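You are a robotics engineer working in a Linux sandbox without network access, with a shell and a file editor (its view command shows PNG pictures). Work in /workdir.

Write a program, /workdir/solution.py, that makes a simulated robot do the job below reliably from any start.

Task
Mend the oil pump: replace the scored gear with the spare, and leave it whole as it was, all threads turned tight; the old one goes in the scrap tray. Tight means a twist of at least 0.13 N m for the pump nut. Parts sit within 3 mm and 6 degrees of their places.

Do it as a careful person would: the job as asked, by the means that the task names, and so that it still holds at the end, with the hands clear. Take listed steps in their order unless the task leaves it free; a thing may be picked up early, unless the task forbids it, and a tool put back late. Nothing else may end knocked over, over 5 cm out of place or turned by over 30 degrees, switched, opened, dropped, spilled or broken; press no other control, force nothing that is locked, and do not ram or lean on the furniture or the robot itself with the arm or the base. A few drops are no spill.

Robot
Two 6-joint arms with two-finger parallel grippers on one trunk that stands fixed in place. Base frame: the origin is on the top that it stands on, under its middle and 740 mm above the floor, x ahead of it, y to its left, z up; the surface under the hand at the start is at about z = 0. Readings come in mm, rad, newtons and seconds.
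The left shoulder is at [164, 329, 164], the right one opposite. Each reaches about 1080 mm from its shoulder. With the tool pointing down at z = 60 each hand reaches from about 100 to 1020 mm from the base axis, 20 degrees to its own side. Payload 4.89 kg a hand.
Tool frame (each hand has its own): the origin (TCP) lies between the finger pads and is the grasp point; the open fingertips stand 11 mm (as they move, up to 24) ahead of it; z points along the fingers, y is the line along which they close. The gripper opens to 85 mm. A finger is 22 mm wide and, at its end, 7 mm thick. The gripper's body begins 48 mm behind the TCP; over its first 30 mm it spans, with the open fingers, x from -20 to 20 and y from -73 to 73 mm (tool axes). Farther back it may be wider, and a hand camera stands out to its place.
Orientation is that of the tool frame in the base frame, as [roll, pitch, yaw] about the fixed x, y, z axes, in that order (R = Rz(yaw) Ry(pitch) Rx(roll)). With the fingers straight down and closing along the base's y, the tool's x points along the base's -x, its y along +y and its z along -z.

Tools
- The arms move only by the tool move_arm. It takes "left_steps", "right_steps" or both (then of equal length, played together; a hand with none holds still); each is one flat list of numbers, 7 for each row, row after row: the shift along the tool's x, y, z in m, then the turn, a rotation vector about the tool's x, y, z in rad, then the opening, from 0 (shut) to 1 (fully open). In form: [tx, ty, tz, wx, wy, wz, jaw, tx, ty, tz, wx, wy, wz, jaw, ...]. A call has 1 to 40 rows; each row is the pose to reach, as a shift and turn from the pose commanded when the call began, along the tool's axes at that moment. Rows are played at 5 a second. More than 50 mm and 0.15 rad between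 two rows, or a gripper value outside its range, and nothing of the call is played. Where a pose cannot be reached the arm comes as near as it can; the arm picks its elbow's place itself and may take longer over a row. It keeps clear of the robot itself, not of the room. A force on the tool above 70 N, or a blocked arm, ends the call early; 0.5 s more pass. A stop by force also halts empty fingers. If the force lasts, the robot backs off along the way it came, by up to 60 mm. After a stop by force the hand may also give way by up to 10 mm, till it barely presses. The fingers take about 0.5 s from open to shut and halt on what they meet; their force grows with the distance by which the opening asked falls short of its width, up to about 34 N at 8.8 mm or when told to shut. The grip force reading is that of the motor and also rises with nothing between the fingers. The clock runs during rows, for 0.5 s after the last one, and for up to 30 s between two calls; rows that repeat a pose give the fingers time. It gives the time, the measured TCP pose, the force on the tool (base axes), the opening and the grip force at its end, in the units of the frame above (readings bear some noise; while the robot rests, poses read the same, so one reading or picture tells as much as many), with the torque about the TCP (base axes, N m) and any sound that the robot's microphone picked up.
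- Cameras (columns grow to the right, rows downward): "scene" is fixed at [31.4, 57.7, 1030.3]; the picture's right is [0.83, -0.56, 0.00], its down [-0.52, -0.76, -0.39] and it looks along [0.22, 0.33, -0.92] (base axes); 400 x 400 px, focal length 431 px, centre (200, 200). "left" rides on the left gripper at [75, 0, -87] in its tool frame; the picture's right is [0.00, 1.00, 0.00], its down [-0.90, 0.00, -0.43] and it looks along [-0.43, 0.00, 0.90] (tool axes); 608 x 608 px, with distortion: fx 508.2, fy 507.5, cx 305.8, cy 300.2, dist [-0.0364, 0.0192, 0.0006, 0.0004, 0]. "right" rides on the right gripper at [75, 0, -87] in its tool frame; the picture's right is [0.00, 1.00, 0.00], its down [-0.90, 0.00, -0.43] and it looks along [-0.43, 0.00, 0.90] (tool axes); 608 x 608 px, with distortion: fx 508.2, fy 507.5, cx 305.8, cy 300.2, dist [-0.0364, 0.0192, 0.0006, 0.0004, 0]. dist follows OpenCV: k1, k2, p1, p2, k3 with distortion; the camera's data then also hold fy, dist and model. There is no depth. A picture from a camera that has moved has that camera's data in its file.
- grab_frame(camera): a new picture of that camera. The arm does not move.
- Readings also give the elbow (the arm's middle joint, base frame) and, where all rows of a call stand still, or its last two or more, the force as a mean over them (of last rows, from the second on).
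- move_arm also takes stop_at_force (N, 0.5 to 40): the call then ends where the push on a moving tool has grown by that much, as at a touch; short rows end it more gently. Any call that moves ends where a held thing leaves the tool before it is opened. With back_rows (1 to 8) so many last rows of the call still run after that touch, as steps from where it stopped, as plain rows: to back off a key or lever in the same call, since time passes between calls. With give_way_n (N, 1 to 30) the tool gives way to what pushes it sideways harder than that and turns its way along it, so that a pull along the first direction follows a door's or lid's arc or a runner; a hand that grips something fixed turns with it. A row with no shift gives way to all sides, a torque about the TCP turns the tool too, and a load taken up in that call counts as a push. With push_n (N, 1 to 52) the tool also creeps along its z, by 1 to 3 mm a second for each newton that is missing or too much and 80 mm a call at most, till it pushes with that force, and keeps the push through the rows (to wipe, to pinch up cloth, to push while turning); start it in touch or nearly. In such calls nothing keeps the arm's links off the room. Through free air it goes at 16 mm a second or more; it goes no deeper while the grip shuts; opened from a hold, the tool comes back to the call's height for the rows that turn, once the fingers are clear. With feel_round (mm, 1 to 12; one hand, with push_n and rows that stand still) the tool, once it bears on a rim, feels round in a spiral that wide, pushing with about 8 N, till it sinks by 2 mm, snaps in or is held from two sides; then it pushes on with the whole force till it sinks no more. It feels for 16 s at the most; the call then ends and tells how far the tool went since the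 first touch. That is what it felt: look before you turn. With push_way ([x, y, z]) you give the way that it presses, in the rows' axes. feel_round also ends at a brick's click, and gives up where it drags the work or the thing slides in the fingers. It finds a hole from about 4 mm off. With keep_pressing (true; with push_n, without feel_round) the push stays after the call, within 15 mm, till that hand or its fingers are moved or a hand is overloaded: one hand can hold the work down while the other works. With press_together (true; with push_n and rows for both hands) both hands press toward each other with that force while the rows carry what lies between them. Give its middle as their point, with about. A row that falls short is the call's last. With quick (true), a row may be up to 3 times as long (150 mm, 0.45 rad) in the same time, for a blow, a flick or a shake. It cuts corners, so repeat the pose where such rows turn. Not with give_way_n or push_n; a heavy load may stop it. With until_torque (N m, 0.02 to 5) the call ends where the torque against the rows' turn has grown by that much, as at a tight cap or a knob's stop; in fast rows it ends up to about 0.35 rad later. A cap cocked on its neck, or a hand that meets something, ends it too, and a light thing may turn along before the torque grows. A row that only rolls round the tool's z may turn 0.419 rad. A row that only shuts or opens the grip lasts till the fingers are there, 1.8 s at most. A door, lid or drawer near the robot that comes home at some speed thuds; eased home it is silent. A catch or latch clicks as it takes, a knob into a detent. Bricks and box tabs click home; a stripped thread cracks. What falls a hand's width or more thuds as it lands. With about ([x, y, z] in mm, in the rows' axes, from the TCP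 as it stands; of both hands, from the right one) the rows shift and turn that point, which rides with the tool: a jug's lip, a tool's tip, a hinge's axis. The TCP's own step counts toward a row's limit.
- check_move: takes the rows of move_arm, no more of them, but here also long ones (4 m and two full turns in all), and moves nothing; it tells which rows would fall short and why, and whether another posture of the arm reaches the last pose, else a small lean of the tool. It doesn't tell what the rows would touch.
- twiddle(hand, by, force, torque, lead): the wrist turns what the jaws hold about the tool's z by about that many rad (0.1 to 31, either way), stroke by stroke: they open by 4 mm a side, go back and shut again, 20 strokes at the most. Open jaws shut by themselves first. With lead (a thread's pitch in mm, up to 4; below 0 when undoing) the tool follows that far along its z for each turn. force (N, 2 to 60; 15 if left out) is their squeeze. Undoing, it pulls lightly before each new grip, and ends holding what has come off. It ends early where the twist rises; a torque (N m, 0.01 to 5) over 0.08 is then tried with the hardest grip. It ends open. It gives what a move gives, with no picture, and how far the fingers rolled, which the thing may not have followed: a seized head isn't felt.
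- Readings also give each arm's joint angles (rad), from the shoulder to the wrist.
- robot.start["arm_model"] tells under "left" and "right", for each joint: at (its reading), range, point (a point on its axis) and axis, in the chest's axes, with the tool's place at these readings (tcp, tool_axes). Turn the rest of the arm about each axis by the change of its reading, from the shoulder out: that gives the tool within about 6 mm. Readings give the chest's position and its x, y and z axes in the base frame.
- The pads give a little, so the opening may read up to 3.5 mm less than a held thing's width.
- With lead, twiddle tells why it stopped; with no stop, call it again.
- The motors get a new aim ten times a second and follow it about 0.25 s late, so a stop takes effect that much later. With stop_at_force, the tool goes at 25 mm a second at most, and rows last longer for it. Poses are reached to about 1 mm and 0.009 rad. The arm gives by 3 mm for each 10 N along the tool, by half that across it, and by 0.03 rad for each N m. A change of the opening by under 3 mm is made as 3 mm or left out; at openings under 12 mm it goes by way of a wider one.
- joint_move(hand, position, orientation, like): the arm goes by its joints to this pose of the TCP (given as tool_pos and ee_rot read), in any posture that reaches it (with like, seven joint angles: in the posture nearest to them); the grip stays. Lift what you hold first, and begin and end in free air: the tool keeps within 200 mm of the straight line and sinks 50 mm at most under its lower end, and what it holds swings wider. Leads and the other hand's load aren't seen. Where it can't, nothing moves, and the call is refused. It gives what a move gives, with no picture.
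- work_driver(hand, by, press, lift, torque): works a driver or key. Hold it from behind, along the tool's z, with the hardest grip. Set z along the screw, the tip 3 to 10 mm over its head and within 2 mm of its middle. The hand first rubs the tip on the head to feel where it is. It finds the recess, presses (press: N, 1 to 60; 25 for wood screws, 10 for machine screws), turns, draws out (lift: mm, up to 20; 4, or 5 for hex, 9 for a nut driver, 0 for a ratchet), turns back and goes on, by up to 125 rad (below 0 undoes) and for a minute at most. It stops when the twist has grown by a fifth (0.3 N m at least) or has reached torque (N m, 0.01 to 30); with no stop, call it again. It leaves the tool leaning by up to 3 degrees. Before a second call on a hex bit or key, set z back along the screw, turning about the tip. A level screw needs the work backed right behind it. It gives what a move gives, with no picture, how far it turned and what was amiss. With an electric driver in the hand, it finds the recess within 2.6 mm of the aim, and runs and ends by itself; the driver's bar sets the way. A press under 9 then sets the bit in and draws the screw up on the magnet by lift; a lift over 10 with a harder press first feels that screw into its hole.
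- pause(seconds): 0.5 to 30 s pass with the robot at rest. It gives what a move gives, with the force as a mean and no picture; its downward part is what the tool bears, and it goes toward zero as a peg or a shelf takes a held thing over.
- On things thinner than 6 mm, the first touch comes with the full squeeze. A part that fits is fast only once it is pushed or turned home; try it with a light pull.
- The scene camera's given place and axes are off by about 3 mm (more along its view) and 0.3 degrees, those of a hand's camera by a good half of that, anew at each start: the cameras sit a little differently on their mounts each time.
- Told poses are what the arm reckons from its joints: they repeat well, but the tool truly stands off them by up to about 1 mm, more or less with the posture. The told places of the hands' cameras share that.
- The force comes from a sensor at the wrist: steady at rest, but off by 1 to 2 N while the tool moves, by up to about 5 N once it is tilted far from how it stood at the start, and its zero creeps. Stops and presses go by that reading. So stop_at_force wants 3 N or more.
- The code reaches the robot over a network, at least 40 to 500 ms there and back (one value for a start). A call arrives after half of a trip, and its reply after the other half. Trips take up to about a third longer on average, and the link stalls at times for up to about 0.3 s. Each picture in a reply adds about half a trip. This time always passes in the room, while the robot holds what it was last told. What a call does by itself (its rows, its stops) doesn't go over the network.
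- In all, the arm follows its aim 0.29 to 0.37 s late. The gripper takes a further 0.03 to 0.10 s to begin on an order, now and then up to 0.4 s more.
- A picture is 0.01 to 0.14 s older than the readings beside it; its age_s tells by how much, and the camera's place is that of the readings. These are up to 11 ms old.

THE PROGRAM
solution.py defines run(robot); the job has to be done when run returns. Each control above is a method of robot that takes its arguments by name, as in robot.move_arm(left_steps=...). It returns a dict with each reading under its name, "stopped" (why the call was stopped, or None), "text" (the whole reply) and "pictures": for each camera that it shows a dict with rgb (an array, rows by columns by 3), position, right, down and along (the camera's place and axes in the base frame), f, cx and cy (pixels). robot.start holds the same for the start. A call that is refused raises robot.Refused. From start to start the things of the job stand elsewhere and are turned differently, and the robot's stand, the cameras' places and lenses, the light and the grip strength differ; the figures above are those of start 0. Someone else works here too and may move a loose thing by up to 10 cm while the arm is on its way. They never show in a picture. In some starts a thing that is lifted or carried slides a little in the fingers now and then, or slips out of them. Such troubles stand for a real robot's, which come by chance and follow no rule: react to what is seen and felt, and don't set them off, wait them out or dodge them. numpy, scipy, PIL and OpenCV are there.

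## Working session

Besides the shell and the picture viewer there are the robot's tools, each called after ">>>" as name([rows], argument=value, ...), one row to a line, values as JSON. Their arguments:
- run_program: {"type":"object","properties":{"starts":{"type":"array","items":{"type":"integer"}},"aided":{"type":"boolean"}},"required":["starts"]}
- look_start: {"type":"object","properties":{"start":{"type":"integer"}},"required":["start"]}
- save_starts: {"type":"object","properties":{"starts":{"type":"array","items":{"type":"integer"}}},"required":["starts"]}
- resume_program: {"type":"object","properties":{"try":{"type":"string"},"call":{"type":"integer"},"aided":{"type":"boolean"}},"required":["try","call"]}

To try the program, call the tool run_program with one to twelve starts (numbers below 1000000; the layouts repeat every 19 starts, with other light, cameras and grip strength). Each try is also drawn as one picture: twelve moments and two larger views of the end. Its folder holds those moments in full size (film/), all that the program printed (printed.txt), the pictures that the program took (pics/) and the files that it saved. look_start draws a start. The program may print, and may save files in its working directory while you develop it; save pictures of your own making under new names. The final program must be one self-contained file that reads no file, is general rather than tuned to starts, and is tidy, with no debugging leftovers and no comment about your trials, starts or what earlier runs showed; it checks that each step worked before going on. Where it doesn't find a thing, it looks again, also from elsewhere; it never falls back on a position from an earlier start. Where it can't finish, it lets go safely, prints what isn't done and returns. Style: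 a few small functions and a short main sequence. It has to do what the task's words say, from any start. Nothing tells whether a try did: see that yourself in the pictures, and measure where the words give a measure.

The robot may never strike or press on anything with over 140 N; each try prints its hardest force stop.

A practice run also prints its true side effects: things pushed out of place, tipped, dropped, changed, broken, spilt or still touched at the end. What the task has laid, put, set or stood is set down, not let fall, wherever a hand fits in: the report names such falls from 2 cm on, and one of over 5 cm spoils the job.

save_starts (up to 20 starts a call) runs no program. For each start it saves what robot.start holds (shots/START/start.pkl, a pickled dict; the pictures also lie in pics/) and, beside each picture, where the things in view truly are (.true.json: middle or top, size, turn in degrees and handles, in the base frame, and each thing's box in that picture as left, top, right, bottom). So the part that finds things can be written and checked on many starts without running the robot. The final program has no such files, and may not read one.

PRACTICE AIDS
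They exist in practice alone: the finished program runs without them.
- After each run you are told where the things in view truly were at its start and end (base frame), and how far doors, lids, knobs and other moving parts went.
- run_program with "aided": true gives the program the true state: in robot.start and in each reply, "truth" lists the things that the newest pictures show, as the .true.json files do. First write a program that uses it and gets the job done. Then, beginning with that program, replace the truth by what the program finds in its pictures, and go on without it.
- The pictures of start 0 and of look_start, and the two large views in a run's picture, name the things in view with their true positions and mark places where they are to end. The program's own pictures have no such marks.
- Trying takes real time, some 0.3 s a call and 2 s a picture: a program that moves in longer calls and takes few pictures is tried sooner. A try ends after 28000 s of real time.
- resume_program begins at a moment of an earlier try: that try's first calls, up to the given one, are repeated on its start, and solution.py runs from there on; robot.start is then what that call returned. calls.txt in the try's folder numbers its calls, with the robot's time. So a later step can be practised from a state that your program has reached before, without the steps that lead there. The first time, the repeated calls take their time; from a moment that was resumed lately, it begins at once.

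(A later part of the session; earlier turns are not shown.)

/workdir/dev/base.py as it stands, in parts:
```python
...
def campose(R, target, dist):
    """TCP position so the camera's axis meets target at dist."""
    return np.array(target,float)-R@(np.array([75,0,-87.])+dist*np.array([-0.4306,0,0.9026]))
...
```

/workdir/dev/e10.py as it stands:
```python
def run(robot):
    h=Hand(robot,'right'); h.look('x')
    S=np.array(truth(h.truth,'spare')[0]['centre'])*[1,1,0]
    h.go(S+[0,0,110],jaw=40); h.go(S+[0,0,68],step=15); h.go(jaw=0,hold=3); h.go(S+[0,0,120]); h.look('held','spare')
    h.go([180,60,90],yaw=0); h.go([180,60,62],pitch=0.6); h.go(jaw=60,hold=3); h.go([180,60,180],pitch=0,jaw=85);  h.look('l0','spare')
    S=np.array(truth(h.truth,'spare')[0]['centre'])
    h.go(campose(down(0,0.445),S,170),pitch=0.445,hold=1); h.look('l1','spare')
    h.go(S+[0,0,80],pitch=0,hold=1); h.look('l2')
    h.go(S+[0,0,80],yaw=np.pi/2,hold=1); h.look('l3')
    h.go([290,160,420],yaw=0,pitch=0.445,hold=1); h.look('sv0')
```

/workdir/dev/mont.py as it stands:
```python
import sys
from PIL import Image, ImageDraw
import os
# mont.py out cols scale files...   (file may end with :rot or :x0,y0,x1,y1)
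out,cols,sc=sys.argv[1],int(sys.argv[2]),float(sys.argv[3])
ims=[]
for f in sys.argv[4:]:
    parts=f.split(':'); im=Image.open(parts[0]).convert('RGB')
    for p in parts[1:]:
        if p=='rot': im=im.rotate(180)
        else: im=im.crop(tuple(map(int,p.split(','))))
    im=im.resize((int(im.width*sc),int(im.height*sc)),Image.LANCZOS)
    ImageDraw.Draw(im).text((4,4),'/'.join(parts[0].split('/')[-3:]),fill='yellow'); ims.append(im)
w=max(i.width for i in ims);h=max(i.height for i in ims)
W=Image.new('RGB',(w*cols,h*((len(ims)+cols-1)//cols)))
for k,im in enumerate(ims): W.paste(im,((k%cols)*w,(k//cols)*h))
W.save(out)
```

>>> run_program(starts=[2,3,6,9,10,12,13,15,17,18], aided=true)

```text
start 2: the program ran to its end; ended at 43 s after 21 calls; force stops 0; side effects: none; picture: runs/013_start2/film.png
truly, at the start (base frame, mm): spare middle [120.0, 152.0, 29.0], turned 74.0 degrees; pump end plate middle [350.0, 55.0, 81.0], turned -90.0 degrees; pump nut middle [350.0, 115.0, 90.0], turned -90.0 degrees; pump nut middle [350.0, -5.0, 90.0], turned -90.0 degrees; scrap tray top [397.0, 212.0, 4.0], turned -95.0 degrees; leaflet middle [616.0, 116.0, 133.0], turned -82.0 degrees; leaflet middle [589.0, -375.0, 133.0], turned -90.0 degrees; shop rag middle [958.0, 379.0, 154.0], its own corners [[955.0, 274.0, 143.0], [944.0, 377.0, 141.0], [985.0, 495.0, 141.0], [922.0, 369.0, 141.0]], 42% lying open; starter motor middle [949.0, -111.0, 182.0], turned -100.0 degrees
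truly, at the end (base frame, mm): spare middle [120.0, 152.0, 29.0], turned 74.0 degrees; pump end plate middle [350.0, 55.0, 81.0], turned -90.0 degrees; pump nut middle [350.0, 115.0, 90.0], turned -90.0 degrees; scrap tray top [397.0, 212.0, 4.0], turned -95.0 degrees; gear block middle [260.0, 255.0, 12.0], turned -90.0 degrees; scrap tray middle [397.0, 212.0, 13.0], turned -95.0 degrees; outlet holder middle [255.0, -190.0, 40.0], turned -90.0 degrees
{'spare': ([120.0, 152.0, 29.0], 74.0), 'pump end plate': ([350.0, 55.0, 81.0], -90.0), 'scrap tray': ([397.0, 212.0, 13.0], -95.0), 'gear block': ([260.0, 255.0, 12.0], -90.0)}

start 3: the program ran to its end; ended at 38 s after 21 calls; force stops 0; side effects: none; picture: runs/013_start3/film.png
truly, at the start (base frame, mm): spare middle [365.0, 206.0, 29.0], turned 144.0 degrees; pump end plate middle [350.0, 55.0, 81.0], turned -90.0 degrees; pump nut middle [350.0, 115.0, 90.0], turned -90.0 degrees; pump nut middle [350.0, -5.0, 90.0], turned -90.0 degrees; scrap tray top [390.0, 315.0, 4.0], turned -90.0 degrees; scrap tray middle [390.0, 315.0, 13.0], turned -90.0 degrees; leaflet middle [574.0, 135.0, 133.0], turned -86.0 degrees; outlet holder middle [255.0, -190.0, 40.0], turned -90.0 degrees; gear block middle [260.0, 255.0, 12.0], turned -90.0 degrees; outlet holder middle [255.0, -265.0, 40.0], turned -90.0 degrees
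truly, at the end (base frame, mm): spare middle [365.0, 206.0, 29.0], turned 144.0 degrees; pump end plate middle [350.0, 55.0, 81.0], turned -90.0 degrees; pump nut middle [350.0, 115.0, 90.0], turned -90.0 degrees; scrap tray top [390.0, 315.0, 4.0], turned -90.0 degrees; scrap tray middle [390.0, 315.0, 13.0], turned -90.0 degrees; gear block middle [260.0, 255.0, 12.0], turned -90.0 degrees; leaflet middle [574.0, 135.0, 133.0], turned -86.0 degrees
{'spare': ([365.0, 206.0, 29.0], 144.0), 'pump end plate': ([350.0, 55.0, 81.0], -90.0), 'gear block': ([260.0, 255.0, 12.0], -90.0)}

start 6: the program ran to its end; ended at 48 s after 21 calls; force stops 0; side effects: none; picture: runs/013_start6/film.png
truly, at the start (base frame, mm): spare middle [268.0, 39.0, 29.0], turned 157.0 degrees; pump end plate middle [350.0, 55.0, 81.0], turned -90.0 degrees; pump nut middle [350.0, 115.0, 90.0], turned -90.0 degrees; pump nut middle [350.0, -5.0, 90.0], turned -90.0 degrees; scrap tray top [390.0, 315.0, 4.0], turned -90.0 degrees; leaflet middle [606.0, 158.0, 133.0], turned -96.0 degrees; scrap tray middle [390.0, 315.0, 13.0], turned -90.0 degrees; starter motor middle [949.0, -111.0, 182.0], turned -100.0 degrees; leaflet middle [589.0, -375.0, 133.0], turned -90.0 degrees
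truly, at the end (base frame, mm): spare middle [268.0, 39.0, 29.0], turned 157.0 degrees; pump end plate middle [350.0, 55.0, 81.0], turned -90.0 degrees; pump nut middle [350.0, 115.0, 90.0], turned -90.0 degrees; pump nut middle [350.0, -5.0, 90.0], turned -90.0 degrees; scrap tray top [390.0, 315.0, 4.0], turned -90.0 degrees; gear block middle [260.0, 255.0, 12.0], turned -90.0 degrees; outlet holder middle [255.0, -190.0, 40.0], turned -90.0 degrees; outlet holder middle [255.0, -265.0, 40.0], turned -90.0 degrees; scrap tray middle [390.0, 315.0, 13.0], turned -90.0 degrees; leaflet middle [606.0, 158.0, 133.0], turned -96.0 degrees; outlet holder middle [255.0, -340.0, 40.0], turned -90.0 degrees
{'spare': ([268.0, 39.0, 29.0], 157.0), 'pump end plate': ([350.0, 55.0, 81.0], -90.0), 'gear block': ([260.0, 255.0, 12.0], -90.0)}

start 9: the program ran to its end; ended at 44 s after 21 calls; force stops 0; side effects: none; picture: runs/013_start9/film.png
truly, at the start (base frame, mm): spare middle [192.0, -3.0, 29.0], turned -157.0 degrees; pump end plate middle [300.0, 105.0, 81.0], turned -90.0 degrees; pump nut middle [300.0, 165.0, 90.0], turned -90.0 degrees; pump nut middle [300.0, 45.0, 90.0], turned -90.0 degrees; scrap tray top [173.0, 123.0, 4.0], turned -69.0 degrees; shop rag middle [908.0, 429.0, 154.0], its own corners [[905.0, 324.0, 143.0], [894.0, 427.0, 141.0], [935.0, 545.0, 141.0], [872.0, 419.0, 141.0]], 42% lying open; leaflet middle [509.0, 243.0, 133.0], turned -82.0 degrees; leaflet middle [539.0, -325.0, 133.0], turned -90.0 degrees; outlet holder middle [205.0, -140.0, 40.0], turned -90.0 degrees
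truly, at the end (base frame, mm): spare middle [192.0, -3.0, 29.0], turned -157.0 degrees; pump end plate middle [300.0, 105.0, 81.0], turned -90.0 degrees; pump nut middle [300.0, 45.0, 90.0], turned -90.0 degrees; scrap tray top [173.0, 123.0, 4.0], turned -69.0 degrees; outlet holder middle [205.0, -140.0, 40.0], turned -90.0 degrees; scrap tray middle [173.0, 123.0, 13.0], turned -69.0 degrees; outlet holder middle [205.0, -215.0, 40.0], turned -90.0 degrees; outlet holder middle [205.0, -290.0, 40.0], turned -90.0 degrees; gear block middle [210.0, 305.0, 12.0], turned -90.0 degrees; leaflet middle [509.0, 243.0, 133.0], turned -82.0 degrees
{'spare': ([192.0, -3.0, 29.0], -157.0), 'pump end plate': ([300.0, 105.0, 81.0], -90.0), 'scrap tray': ([173.0, 123.0, 13.0], -69.0)}

start 10: the program ran to its end; ended at 36 s after 21 calls; force stops 0; side effects: none; picture: runs/013_start10/film.png
truly, at the start (base frame, mm): spare middle [288.0, 206.0, 29.0], turned -86.0 degrees; pump end plate middle [350.0, 155.0, 81.0], turned -90.0 degrees; pump nut middle [350.0, 215.0, 90.0], turned -90.0 degrees; pump nut middle [350.0, 95.0, 90.0], turned -90.0 degrees; scrap tray top [390.0, 415.0, 4.0], turned -90.0 degrees; outlet holder middle [255.0, -90.0, 40.0], turned -90.0 degrees; leaflet middle [568.0, 264.0, 133.0], turned -88.0 degrees; outlet holder middle [255.0, -165.0, 40.0], turned -90.0 degrees; scrap tray middle [390.0, 415.0, 13.0], turned -90.0 degrees; outlet holder middle [255.0, -240.0, 40.0], turned -90.0 degrees; gear block middle [260.0, 355.0, 12.0], turned -90.0 degrees
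truly, at the end (base frame, mm): spare middle [288.0, 206.0, 29.0], turned -86.0 degrees; pump end plate middle [350.0, 155.0, 81.0], turned -90.0 degrees; pump nut middle [350.0, 215.0, 90.0], turned -90.0 degrees; scrap tray top [390.0, 415.0, 4.0], turned -90.0 degrees; gear block middle [260.0, 355.0, 12.0], turned -90.0 degrees; scrap tray middle [390.0, 415.0, 13.0], turned -90.0 degrees; leaflet middle [568.0, 264.0, 133.0], turned -88.0 degrees; outlet holder middle [255.0, -90.0, 40.0], turned -90.0 degrees; outlet holder middle [255.0, -165.0, 40.0], turned -90.0 degrees
{'spare': ([288.0, 206.0, 29.0], -86.0), 'pump end plate': ([350.0, 155.0, 81.0], -90.0)}

start 12: the program ran to its end; ended at 44 s after 21 calls; force stops 0; side effects: none; picture: runs/013_start12/film.png
truly, at the start (base frame, mm): spare middle [323.0, 139.0, 29.0], turned -55.0 degrees; pump end plate middle [250.0, 55.0, 81.0], turned -90.0 degrees; pump nut middle [250.0, 115.0, 90.0], turned -90.0 degrees; pump nut middle [250.0, -5.0, 90.0], turned -90.0 degrees; scrap tray top [290.0, 315.0, 4.0], turned -90.0 degrees; leaflet middle [515.0, 111.0, 133.0], turned -100.0 degrees; starter motor middle [849.0, -111.0, 182.0], turned -100.0 degrees; scrap tray middle [290.0, 315.0, 13.0], turned -90.0 degrees; water pump middle [857.0, 159.0, 179.0], turned -70.0 degrees; shop rag middle [858.0, 379.0, 154.0], its own corners [[855.0, 274.0, 143.0], [844.0, 377.0, 141.0], [885.0, 495.0, 141.0], [822.0, 369.0, 141.0]], 42% lying open; leaflet middle [489.0, -375.0, 133.0], turned -90.0 degrees
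truly, at the end (base frame, mm): spare middle [323.0, 139.0, 29.0], turned -55.0 degrees; pump end plate middle [250.0, 55.0, 81.0], turned -90.0 degrees; pump nut middle [250.0, 115.0, 90.0], turned -90.0 degrees; pump nut middle [250.0, -5.0, 90.0], turned -90.0 degrees; scrap tray top [290.0, 315.0, 4.0], turned -90.0 degrees; leaflet middle [515.0, 111.0, 133.0], turned -100.0 degrees; scrap tray middle [290.0, 315.0, 13.0], turned -90.0 degrees; gear block middle [160.0, 255.0, 12.0], turned -90.0 degrees; outlet holder middle [155.0, -190.0, 40.0], turned -90.0 degrees; outlet holder middle [155.0, -265.0, 40.0], turned -90.0 degrees
{'spare': ([323.0, 139.0, 29.0], -55.0), 'pump end plate': ([250.0, 55.0, 81.0], -90.0), 'gear block': ([160.0, 255.0, 12.0], -90.0)}

start 13: the program ran to its end; ended at 46 s after 21 calls; force stops 0; side effects: none; picture: runs/013_start13/film.png
truly, at the start (base frame, mm): spare middle [228.0, 112.0, 29.0], turned 82.0 degrees; pump end plate middle [350.0, 55.0, 81.0], turned -90.0 degrees; pump nut middle [350.0, 115.0, 90.0], turned -90.0 degrees; pump nut middle [350.0, -5.0, 90.0], turned -90.0 degrees; scrap tray top [390.0, 315.0, 4.0], turned -90.0 degrees; leaflet middle [592.0, 178.0, 133.0], turned -87.0 degrees; scrap tray middle [390.0, 315.0, 13.0], turned -90.0 degrees; gear block middle [260.0, 255.0, 12.0], turned -90.0 degrees; leaflet middle [589.0, -375.0, 133.0], turned -90.0 degrees; outlet holder middle [255.0, -190.0, 40.0], turned -90.0 degrees
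truly, at the end (base frame, mm): spare middle [228.0, 112.0, 29.0], turned 82.0 degrees; pump end plate middle [350.0, 55.0, 81.0], turned -90.0 degrees; pump nut middle [350.0, 115.0, 90.0], turned -90.0 degrees; pump nut middle [350.0, -5.0, 90.0], turned -90.0 degrees; scrap tray top [390.0, 315.0, 4.0], turned -90.0 degrees; gear block middle [260.0, 255.0, 12.0], turned -90.0 degrees; scrap tray middle [390.0, 315.0, 13.0], turned -90.0 degrees; outlet holder middle [255.0, -190.0, 40.0], turned -90.0 degrees; leaflet middle [592.0, 178.0, 133.0], turned -87.0 degrees; outlet holder middle [255.0, -265.0, 40.0], turned -90.0 degrees
{'spare': ([228.0, 112.0, 29.0], 82.0), 'pump end plate': ([350.0, 55.0, 81.0], -90.0), 'gear block': ([260.0, 255.0, 12.0], -90.0)}

start 15: the program ran to its end; ended at 41 s after 21 calls; force stops 0; side effects: none; picture: runs/013_start15/film.png
truly, at the start (base frame, mm): spare middle [337.0, 253.0, 29.0], turned 134.0 degrees; pump end plate middle [300.0, 105.0, 81.0], turned -90.0 degrees; pump nut middle [300.0, 165.0, 90.0], turned -90.0 degrees; pump nut middle [300.0, 45.0, 90.0], turned -90.0 degrees; scrap tray top [340.0, 365.0, 4.0], turned -90.0 degrees; leaflet middle [531.0, 214.0, 133.0], turned -86.0 degrees; scrap tray middle [340.0, 365.0, 13.0], turned -90.0 degrees; gear block middle [210.0, 305.0, 12.0], turned -90.0 degrees
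truly, at the end (base frame, mm): spare middle [337.0, 253.0, 29.0], turned 134.0 degrees; pump end plate middle [300.0, 105.0, 81.0], turned -90.0 degrees; pump nut middle [300.0, 165.0, 90.0], turned -90.0 degrees; pump nut middle [300.0, 45.0, 90.0], turned -90.0 degrees; scrap tray top [340.0, 365.0, 4.0], turned -90.0 degrees; scrap tray middle [340.0, 365.0, 13.0], turned -90.0 degrees; gear block middle [210.0, 305.0, 12.0], turned -90.0 degrees; leaflet middle [531.0, 214.0, 133.0], turned -86.0 degrees
{'spare': ([337.0, 253.0, 29.0], 134.0), 'pump end plate': ([300.0, 105.0, 81.0], -90.0)}

start 17: the program ran to its end; ended at 43 s after 21 calls; force stops 0; side effects: none; picture: runs/013_start17/film.png
truly, at the start (base frame, mm): spare middle [447.0, 34.0, 29.0], turned -21.0 degrees; pump end plate middle [350.0, 55.0, 81.0], turned -90.0 degrees; pump nut middle [350.0, 115.0, 90.0], turned -90.0 degrees; pump nut middle [350.0, -5.0, 90.0], turned -90.0 degrees; scrap tray top [373.0, 248.0, 4.0], turned -4.0 degrees; leaflet middle [589.0, -375.0, 133.0], turned -90.0 degrees; shop rag middle [958.0, 379.0, 154.0], its own corners [[955.0, 274.0, 143.0], [944.0, 377.0, 141.0], [985.0, 495.0, 141.0], [922.0, 369.0, 141.0]], 42% lying open; leaflet middle [617.0, 125.0, 133.0], turned -83.0 degrees; water pump middle [957.0, 159.0, 179.0], turned -70.0 degrees; starter motor middle [949.0, -111.0, 182.0], turned -100.0 degrees; scrap tray middle [373.0, 248.0, 13.0], turned -4.0 degrees; alternator middle [922.0, -375.0, 197.0], turned 110.0 degrees; outlet holder middle [255.0, -190.0, 40.0], turned -90.0 degrees; outlet holder middle [255.0, -265.0, 40.0], turned -90.0 degrees
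truly, at the end (base frame, mm): spare middle [447.0, 34.0, 29.0], turned -21.0 degrees; pump end plate middle [350.0, 55.0, 81.0], turned -90.0 degrees; pump nut middle [350.0, 115.0, 90.0], turned -90.0 degrees; pump nut middle [350.0, -5.0, 90.0], turned -90.0 degrees; scrap tray top [373.0, 248.0, 4.0], turned -4.0 degrees; leaflet middle [617.0, 125.0, 133.0], turned -83.0 degrees; scrap tray middle [373.0, 248.0, 13.0], turned -4.0 degrees; outlet holder middle [255.0, -190.0, 40.0], turned -90.0 degrees; gear block middle [260.0, 255.0, 12.0], turned -90.0 degrees; outlet holder middle [255.0, -265.0, 40.0], turned -90.0 degrees; outlet holder middle [255.0, -340.0, 40.0], turned -90.0 degrees; leaflet middle [589.0, -375.0, 133.0], turned -90.0 degrees
{'spare': ([447.0, 34.0, 29.0], -21.0), 'pump end plate': ([350.0, 55.0, 81.0], -90.0), 'gear block': ([260.0, 255.0, 12.0], -90.0), 'scrap tray': ([373.0, 248.0, 13.0], -4.0)}

start 18: the program crashed; ended at 32 s after 18 calls; force stops 0; side effects: none; picture: runs/013_start18/film.png
truly, at the start (base frame, mm): pump end plate middle [350.0, 55.0, 81.0], turned -90.0 degrees; pump nut middle [350.0, 115.0, 90.0], turned -90.0 degrees; pump nut middle [350.0, -5.0, 90.0], turned -90.0 degrees; scrap tray top [374.0, 226.0, 4.0], turned -161.0 degrees; leaflet middle [601.0, 216.0, 133.0], turned -98.0 degrees; leaflet middle [589.0, -375.0, 133.0], turned -90.0 degrees
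truly, at the end (base frame, mm): spare middle [180.0, 319.0, 29.0], turned 167.0 degrees; pump end plate middle [350.0, 55.0, 81.0], turned -90.0 degrees; pump nut middle [350.0, 115.0, 90.0], turned -90.0 degrees; pump nut middle [350.0, -5.0, 90.0], turned -90.0 degrees; scrap tray top [374.0, 226.0, 4.0], turned -161.0 degrees; scrap tray middle [374.0, 226.0, 13.0], turned -161.0 degrees; gear block middle [260.0, 255.0, 12.0], turned -90.0 degrees; outlet holder middle [255.0, -190.0, 40.0], turned -90.0 degrees; leaflet middle [601.0, 216.0, 133.0], turned -98.0 degrees
{'pump end plate': ([350.0, 55.0, 81.0], -90.0), 'scrap tray': ([374.0, 226.0, 13.0], -161.0), 'gear block': ([260.0, 255.0, 12.0], -90.0)}
Traceback (most recent call last):
  File "solution.py", line 88, in run
    S=np.array(T['spare']['centre'])*[1,1,0]
               ~^^^^^^^^^
KeyError: 'spare'
```

```bash
cd /workdir; ls runs; tail -1 runs/*_start13/calls.txt
```

```text
002_start1
003_start1
004_start1
005_start1
006_start1
007_start1
008_start1
009_start1
010_start1
011_start0
012_start18
013_start10
013_start12
013_start13
013_start15
013_start17
013_start18
013_start2
013_start3
013_start6
013_start9
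21 45.3 s grab_frame
```

```bash
cd /workdir; cat dev/base.py dev/e10.py > solution.py; python3 dev/mont.py pics/m.png 5 0.6 runs/013_start{2,3,6,9,10,12,13,15,17,18}/sv0.png
```

```text
(no output)
```

>>> resume_program(try="runs/013_start13", call=21, aided=true)

```text
start 13: the program ran to its end; ended at 74 s after 19 calls; force stops 0; side effects: none; picture: runs/014_start13/film.png
truly, at the start (base frame, mm): spare middle [228.0, 112.0, 29.0], turned 82.0 degrees; pump end plate middle [350.0, 55.0, 81.0], turned -90.0 degrees; pump nut middle [350.0, 115.0, 90.0], turned -90.0 degrees; pump nut middle [350.0, -5.0, 90.0], turned -90.0 degrees; scrap tray top [390.0, 315.0, 4.0], turned -90.0 degrees; leaflet middle [592.0, 178.0, 133.0], turned -87.0 degrees; scrap tray middle [390.0, 315.0, 13.0], turned -90.0 degrees; gear block middle [260.0, 255.0, 12.0], turned -90.0 degrees; leaflet middle [589.0, -375.0, 133.0], turned -90.0 degrees; outlet holder middle [255.0, -190.0, 40.0], turned -90.0 degrees
truly, at the end (base frame, mm): spare middle [191.0, 42.0, 19.0], turned 86.0 degrees; pump end plate middle [350.0, 55.0, 81.0], turned -90.0 degrees; pump nut middle [350.0, 115.0, 90.0], turned -90.0 degrees; pump nut middle [350.0, -5.0, 90.0], turned -90.0 degrees; scrap tray top [390.0, 315.0, 4.0], turned -90.0 degrees; gear block middle [260.0, 255.0, 12.0], turned -90.0 degrees; leaflet middle [592.0, 178.0, 133.0], turned -87.0 degrees
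      T spare [228.0, 112.0, 81.0] [39.0, 38.0, 58.0] 82.0 0 [52.0, 110.0]
      T spare [191.0, 42.0, 19.0] [39.0, 38.0, 58.0] 86.0 90 [-8.0, 46.0]
      T spare [191.0, 42.0, 19.0] [39.0, 38.0, 58.0] 86.0 90 [-8.0, 46.0]
```

```bash
cd /workdir; d=$(ls -d runs/* | tail -1); python3 dev/mont.py pics/m2.png 4 1.5 $d/held.png:154,220,454,520 $d/l1.png:154,154,454,454 $d/l2.png:154,154,454,454 $d/l3.png:154,154,454,454
```

```text
(no output)
```

View /workdir/pics/m.png

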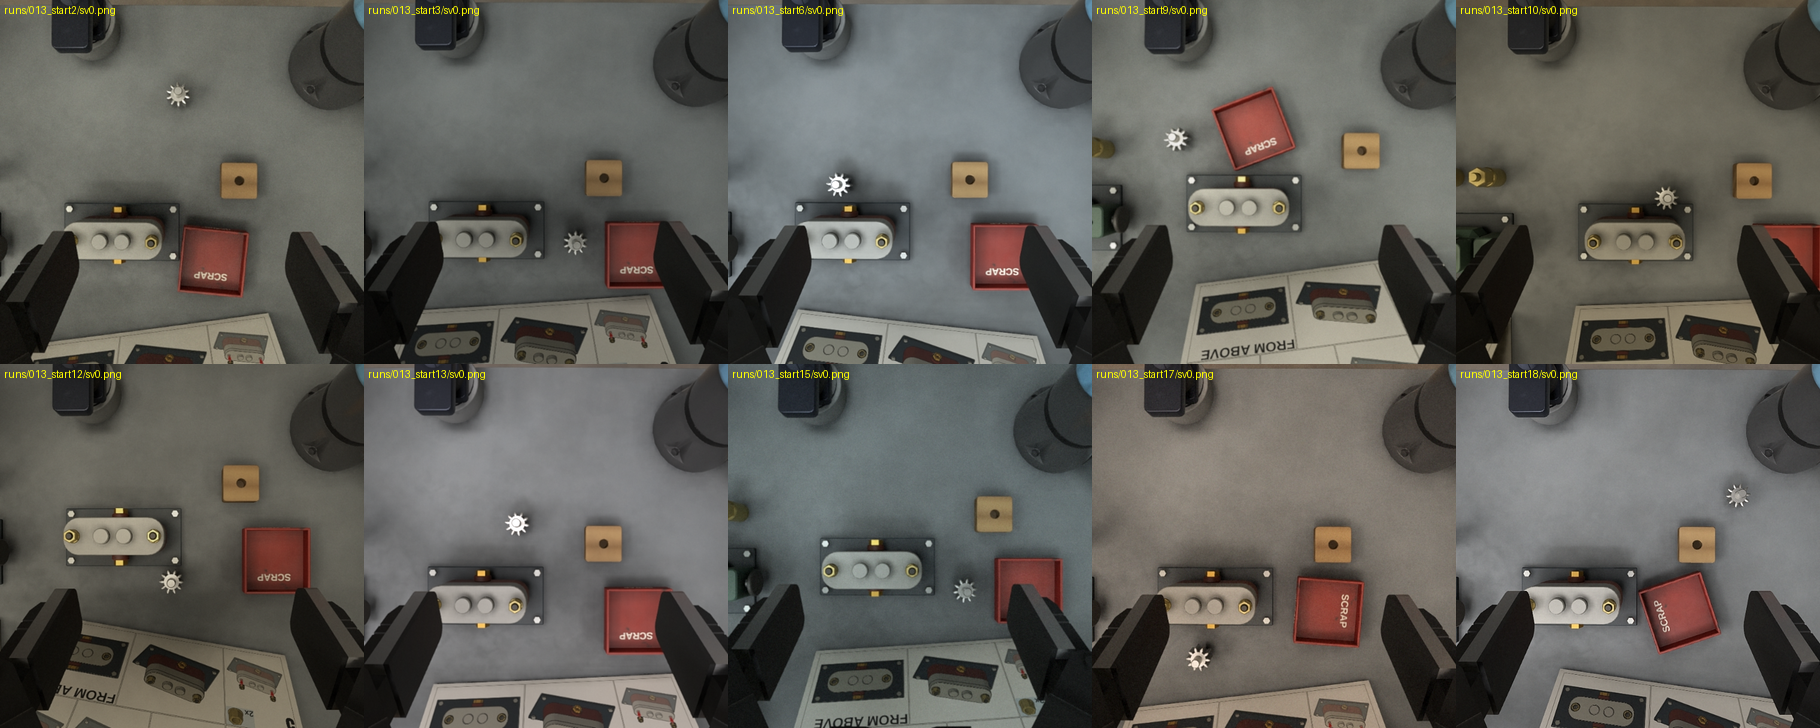

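View /workdir/pics/m2.png

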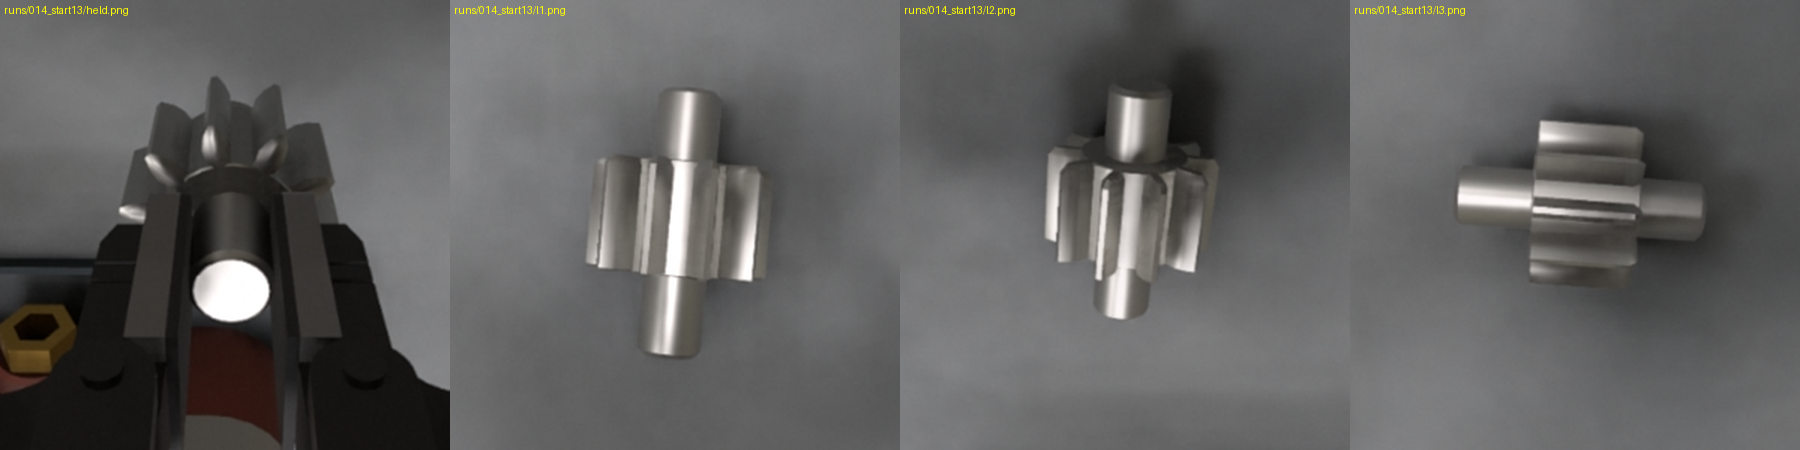

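```bash
cd /workdir; mkdir -p src; cat > src/a_head.py <<'EOF'
"""Mend the gear oil pump: swap the scored gear for the spare and close the pump again.

Lengths are in mm, poses are 4 x 4 matrices in the base frame. Parts are found by laying
their edge models over the pictures of the right hand's camera.
"""
import cv2
import numpy as np
from scipy import ndimage
from scipy.optimize import least_squares
from scipy.spatial.transform import Rotation

PI = np.pi


class Failed(Exception):
    """A step could not be finished."""


# ---------------------------------------------------------------- poses

def shift(x=0.0, y=0.0, z=0.0):
    pose = np.eye(4)
    pose[:3, 3] = x, y, z
    return pose


def turn(x=0.0, y=0.0, z=0.0):
    pose = np.eye(4)
    pose[:3, :3] = Rotation.from_rotvec([x, y, z]).as_matrix()
    return pose


def nudge(six):
    return shift(*six[:3]) @ turn(*six[3:])


def apply(pose, points):
    return np.asarray(points) @ pose[:3, :3].T + pose[:3, 3]


def place_of(pose):
    return pose[:3, 3].copy()


def heading(pose):
    return np.arctan2(pose[1, 0], pose[0, 0])


def wrap(angle, period=2 * PI):
    return (angle + period / 2) % period - period / 2


inv = np.linalg.inv

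EOF
cat > src/b_parts.py <<'EOF'

# ---------------------------------------------------------------- the parts' shapes

def polygon(radius, corners=32, x=0.0, y=0.0):
    angles = np.arange(corners) * 2 * PI / corners
    return np.c_[x + radius * np.cos(angles), y + radius * np.sin(angles)]


def rounded(length, width, radius):
    """A rectangle with round corners."""
    outline = []
    for k, (sx, sy) in enumerate([(1, 1), (-1, 1), (-1, -1), (1, -1)]):
        for angle in (k + np.linspace(0, 1, 7 if radius else 1)) * PI / 2:
            outline.append((sx * (length / 2 - radius) + radius * np.cos(angle),
                            sy * (width / 2 - radius) + radius * np.sin(angle)))
    return np.array(outline)


def toothed(slim=0.0):
    """The outline of a gear, with a tooth along x."""
    flank = np.array([(11.7, 1.5), (14.8, 2.3), (17.2, 1.6), (19.2, 0.5)]) * (1, 1 - slim)
    tooth = np.vstack([flank * (1, -1), flank[::-1]])
    return np.vstack([tooth @ turn(z=k * TOOTH)[:2, :2].T for k in range(10)])


def lathe(profile, corners=32, x=0.0, y=0.0):
    return [(polygon(radius, corners, x, y), z) for radius, z in profile]


def prism(outline, low, high):
    return [(outline, low), (outline, high)]


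class Shape:
    """Edges and solid of a thing made of pieces, each a stack of (outline, height)."""
    GRAIN = 0.8

    def __init__(self, pieces, holes=(), spacing=2.0):
        self.pieces, self.holes = list(pieces), list(holes)
        corners = np.vstack([np.c_[o, np.full(len(o), z)] for p in self.pieces for o, z in p])
        self.corners = corners
        self.low = corners.min(0) - 3
        self.size = np.ceil((corners.max(0) + 3 - self.low) / self.GRAIN).astype(int)
        self.solid = np.zeros(self.size[::-1], np.uint8)
        for group, filled in ((self.pieces, 1), (self.holes, 0)):
            for piece in group:
                self._fill(piece, filled)
        edges = np.vstack([self._edges(p, spacing) for p in self.pieces + self.holes])
        self.points, self.tangents, self.faces = edges[:, :3], edges[:, 3:6], edges[:, 6:]

    def _fill(self, piece, filled):
        heights = self.low[2] + np.arange(self.size[2]) * self.GRAIN
        for (below, z0), (above, z1) in zip(piece, piece[1:]):
            for k in np.flatnonzero((heights >= z0) & (heights < z1)):
                outline = below + (above - below) * (heights[k] - z0) / (z1 - z0)
                cells = np.round((outline - self.low[:2]) / self.GRAIN * 16).astype(np.int32)
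                cv2.fillPoly(self.solid[k], [cells], filled, shift=4)

    @staticmethod
    def _edges(piece, spacing):
        """Rows of point, tangent and, for lines that show only in profile, both faces' normals."""
        rows = []
        for outline, z in piece:
            sides = np.roll(outline, -1, 0) - outline
            lengths = np.linalg.norm(sides, axis=1)
            ends = np.cumsum(lengths)
            for s in np.arange(spacing / 2, ends[-1], spacing):
                k = np.searchsorted(ends, s)
                along = sides[k] / lengths[k]
                rows.append([*(outline[k] + along * (s - ends[k] + lengths[k])), z, *along, 0, 0, 0, 0, 0])
        for (below, z0), (above, z1) in zip(piece, piece[1:]):
            sides = np.roll(below, -1, 0) - below
            normals = sides[:, ::-1] * (1, -1) / np.linalg.norm(sides, axis=1)[:, None]
            for k in range(len(below)):
                faces = [*normals[k - 1], *normals[k]]
                if normals[k - 1] @ normals[k] < 0.6:
                    faces = [0, 0, 0, 0]
                line = np.array([*(above[k] - below[k]), z1 - z0])
                for s in np.arange(spacing / 2, z1 - z0 - 0.5, spacing) / (z1 - z0):
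                    rows.append([*([*below[k], z0] + s * line), *line / np.linalg.norm(line), *faces])
        return np.array(rows)

    def inside(self, points):
        cells = np.round((points - self.low) / self.GRAIN).astype(int).clip(0, self.size - 1)
        return self.solid[cells[..., 2], cells[..., 1], cells[..., 0]] > 0

    def hides(self, points, eye):
        """Whether the solid stands between these points and the eye, all in its own frame."""
        rays = eye - points
        rays /= np.linalg.norm(rays, axis=1)[:, None]
        steps = np.r_[np.arange(1.8, 24, 1.0), np.arange(24, 130, 3.0)]
        return self.inside(points[:, None] + rays[:, None] * steps[:, None]).any(1)

    def edges_from(self, eye):
        """Points and tangents of the edges that show from the eye."""
        rays = (eye - self.points)[:, :2]
        shown = (rays * self.faces[:, :2]).sum(1) * (rays * self.faces[:, 2:]).sum(1) <= 0
        shown[shown] = ~self.hides(self.points[shown], eye)
        return self.points[shown], self.tangents[shown]


TOOTH, FLAT = 2 * PI / 10, 2 * PI / 6
STUD_X, SHAFT_X = 60.0, 16.0
GEAR_Z, PLATE_Z, NUT_Z, THREAD_Z, STUD_Z, PITCH = 30.0, 71.0, 82.7, 91.8, 100.0, 1.5

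GEAR = Shape([lathe([(6.0, 0), (7.0, 1), (7.0, 57.2), (6.0, 58.2)]),
              [(toothed(0.7), 15.5), (toothed(), 17.5), (toothed(), 40.5)]], spacing=1.5)
NUT = Shape([lathe([(10.4, 0), (10.4, 2)]), lathe([(9.8, 2), (9.8, 15)], 6)],
            [lathe([(5.4, 0), (5.4, 15)])], spacing=1.2)
PLATE = Shape([[(rounded(150, 56, 24), 0), (rounded(150, 56, 24), 11), (rounded(148, 54, 23), 12)]]
              + [lathe([(12, 12), (12, 20), (10.6, 21.5)], x=x) for x in (-SHAFT_X, SHAFT_X)],
              [lathe([(5.6, 0), (5.6, 12)], x=x) for x in (-STUD_X, STUD_X)])
BODY = Shape([prism(rounded(200, 100, 0), 0, 6), prism(rounded(150, 56, 24), 6, PLATE_Z)]
             + [lathe([(5.8, 6), (5.8, 10)], 6, x, y) for x in (-90, 90) for y in (-40, 40)]
             + [lathe([(5, PLATE_Z), (5, STUD_Z - 1.5), (3.7, STUD_Z)], x=x) for x in (-STUD_X, STUD_X)],
             [lathe([(20.5, 45), (20.5, PLATE_Z)], x=x) for x in (-SHAFT_X, SHAFT_X)], spacing=3.0)
TRAY = Shape([prism(rounded(110, 110, 0), 0, 26)], [prism(rounded(104, 104, 0), 4, 26)], spacing=4.0)

EOF
cat > dev/vis0.py <<'EOF'
import pickle,sys
exec(open('/workdir/src/a_head.py').read()); exec(open('/workdir/src/b_parts.py').read())
class View:
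    def __init__(s,f):
        d=pickle.load(open(f,'rb')); p=d['pic']; s.d=d
        s.K=np.array([[p['f'],0,p['cx']],[0,p['fy'],p['cy']],[0,0,1]])
        s.rgb=cv2.undistort(p['rgb'],s.K,p['dist'])
        s.told=np.eye(4); s.told[:3,:3]=Rotation.from_matrix(np.c_[p['right'],p['down'],p['along']]).as_matrix(); s.told[:3,3]=p['position']
        s.pose=s.told
        im=cv2.GaussianBlur(s.rgb.astype(np.float32),(0,0),0.7)
        s.im=im
    def project(s,pts,pose=None):
        q=apply(inv(s.pose if pose is None else pose),pts)@s.K.T; return q[...,:2]/q[...,2:]
def edges(view,shape,pose,others=()):
    eye=view.pose[:3,3]
    p,t=shape.edges_from(apply(inv(pose),eye))
    w=apply(pose,p); ok=np.ones(len(p),bool)
    for sh,po in others:
        if po is not pose: ok&=~sh.hides(apply(inv(po),w),apply(inv(po),eye))
    return p[ok],t[ok]
def overlay(view,things,box=None,sc=3):
    im=view.rgb; 
    pts=np.vstack([view.project(apply(po,edges(view,sh,po,things)[0])) for sh,po in things])
    if box is None: lo=np.maximum(pts.min(0)-12,0).astype(int); hi=np.minimum(pts.max(0)+12,607).astype(int)
    else: lo,hi=np.array(box[:2]),np.array(box[2:])
    im=cv2.resize(im[lo[1]:hi[1],lo[0]:hi[0]],None,fx=sc,fy=sc,interpolation=cv2.INTER_CUBIC)
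    for u in (pts-lo+0.5)*sc-0.5: cv2.circle(im,(int(round(u[0])),int(round(u[1]))),1,(255,0,0),-1)
    return im
def sheet(ims,f,cols=2):
    w=max(i.shape[1] for i in ims);h=max(i.shape[0] for i in ims); W=np.zeros((h*((len(ims)+cols-1)//cols),w*cols,3),np.uint8)
    for k,i in enumerate(ims): W[k//cols*h:k//cols*h+i.shape[0],k%cols*w:k%cols*w+i.shape[1]]=i
    cv2.imwrite(f,W[...,::-1])
def match(view,pose,p,t,reach):
    a=view.project(apply(pose,p)); b=view.project(apply(pose,p+0.2*t)); d=b-a; d/=np.linalg.norm(d,axis=1)[:,None]; n=d[:,::-1]*(1,-1)
    s=np.arange(-reach-1,reach+1.01,0.5)
    prof=0
    for o in(-1,0,1):
        q=(a[:,None]+o*d[:,None]+s[:,None]*n[:,None]).astype(np.float32)
        prof=prof+cv2.remap(view.im,q[...,0],q[...,1],cv2.INTER_CUBIC)/3
    g=np.linalg.norm(prof[:,2:]-prof[:,:-2],axis=2); s=s[1:-1]
    peak=(g[:,1:-1]>=g[:,:-2])&(g[:,1:-1]>g[:,2:])
    k=(peak*np.sqrt(g[:,1:-1])*np.exp(-0.5*(s[1:-1]/(0.7*reach))**2)).argmax(1)+1; i=np.arange(len(p))
    l,c,r=g[i,k-1],g[i,k],g[i,k+1]
    off=s[k]+0.25*(l-r)/np.minimum(l-2*c+r,-1e-6)
    ok=peak[i,k-1]&(c>3)&(a>5).all(1)&(a<602).all(1)
    w=view.d.get('width',85)
    ok&=~((a[:,1]>345)&(np.abs(a[:,0]-302)>w*2.0-5))
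    return p[ok],(a+off[:,None]*n)[ok],n[ok],(c/(c+8))[ok]
def assembled(P,nuts=(0,0)):
    return [(BODY,P),(PLATE,P@shift(z=PLATE_Z))]+[(NUT,P@shift(x,0,NUT_Z)@turn(z=a)) for x,a in zip((-STUD_X,STUD_X),nuts)]
def calib(views,P,things_of,reaches=(8,6,4,3,2,2)):
    x=np.zeros(9)
    def un(x): return nudge(x[:6]*[1,1,1,.003,.003,.003]),P@shift(x[6],x[7])@turn(z=x[8]*0.01)
    for reach in reaches:
        M,Q=un(x); data=[]
        for v in views:
            v.pose=v.told@M; th=things_of(Q)
            for sh,po in th:
                p,t=edges(v,sh,po,th); p,u,n,w=match(v,po,p,t,reach)
                data.append((v,apply(inv(Q)@po,p),u,n,w,sh,p))
        def res(x):
            M,Q=un(x)
            return np.concatenate([((v.project(apply(Q,p),v.told@M)-u)*n).sum(1)*w for v,p,u,n,w,_,_ in data]+[x[:6]])
        r=least_squares(res,x,loss='cauchy',f_scale=reach/4); x=r.x
    M,Q=un(x)
    for v in views: v.pose=v.told@M
    return x,Q,np.median(np.abs(r.fun)),data
def truepose(v,name):
    t=[t for t in v.d['truth'] if t['name']==name and 'centre' in t][0]
    return shift(*t['centre'][:2])@turn(z=np.radians(t['yaw']))
EOF
cat > dev/t1.py <<'EOF'
exec(open('/workdir/dev/vis0.py').read())
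import time
for s in (2,3,6,9,10,12,13,15,17,18):
    vs=[View(f'/workdir/runs/013_start{s}/c{k}.pkl') for k in range(5)]
    P=truepose(vs[0],'pump end plate'); t=time.time()
    x,Q,e,_=calib(vs,P,assembled); print(s,np.round(x,2),round(e,3),round(time.time()-t,1))
    if s==13: sheet([overlay(vs[3],assembled(Q),(40,60,570,420),3),overlay(vs[1],assembled(Q),(160,0,450,400),3)],'/workdir/pics/m.png')
EOF
python3 dev/t1.py
```

```text
2 [ 0.59 -3.29 -0.88 -1.15 -0.11 -0.09 -0.69  0.39 -0.32] 0.346 0.8
3 [-0.42  0.99  1.87 -0.88  0.13  0.25 -0.13  1.03  0.01] 0.334 0.8
6 [-1.81 -1.13  1.28 -1.54  0.2  -0.01 -0.36  0.57 -0.07] 0.375 0.8
9 [-0.14 -0.3  -0.93 -0.28  0.27  0.01 -1.01  0.4   0.07] 0.378 0.8
10 [ 1.68 -0.79 -2.44 -0.99 -0.06  0.09 -1.37  0.52 -0.28] 0.354 0.8
12 [-1.22 -0.37  0.36 -1.34  0.35  0.04  0.36 -0.23  0.27] 0.329 0.8
13 [-0.46 -1.04  3.28 -1.41 -0.05  0.01 -0.73 -0.48 -0.02] 0.332 0.9
15 [ 2.12  1.34 -3.09 -0.26  0.96  0.04 -0.75  0.27  0.15] 0.335 1.4
17 [ 0.31 -2.01  2.36 -0.85 -0.75  0.02  0.99  0.38  0.03] 0.372 0.8
18 [ 0.   -0.24  1.04  0.61  0.09  0.05 -0.52  0.97  0.2 ] 0.403 0.9
```

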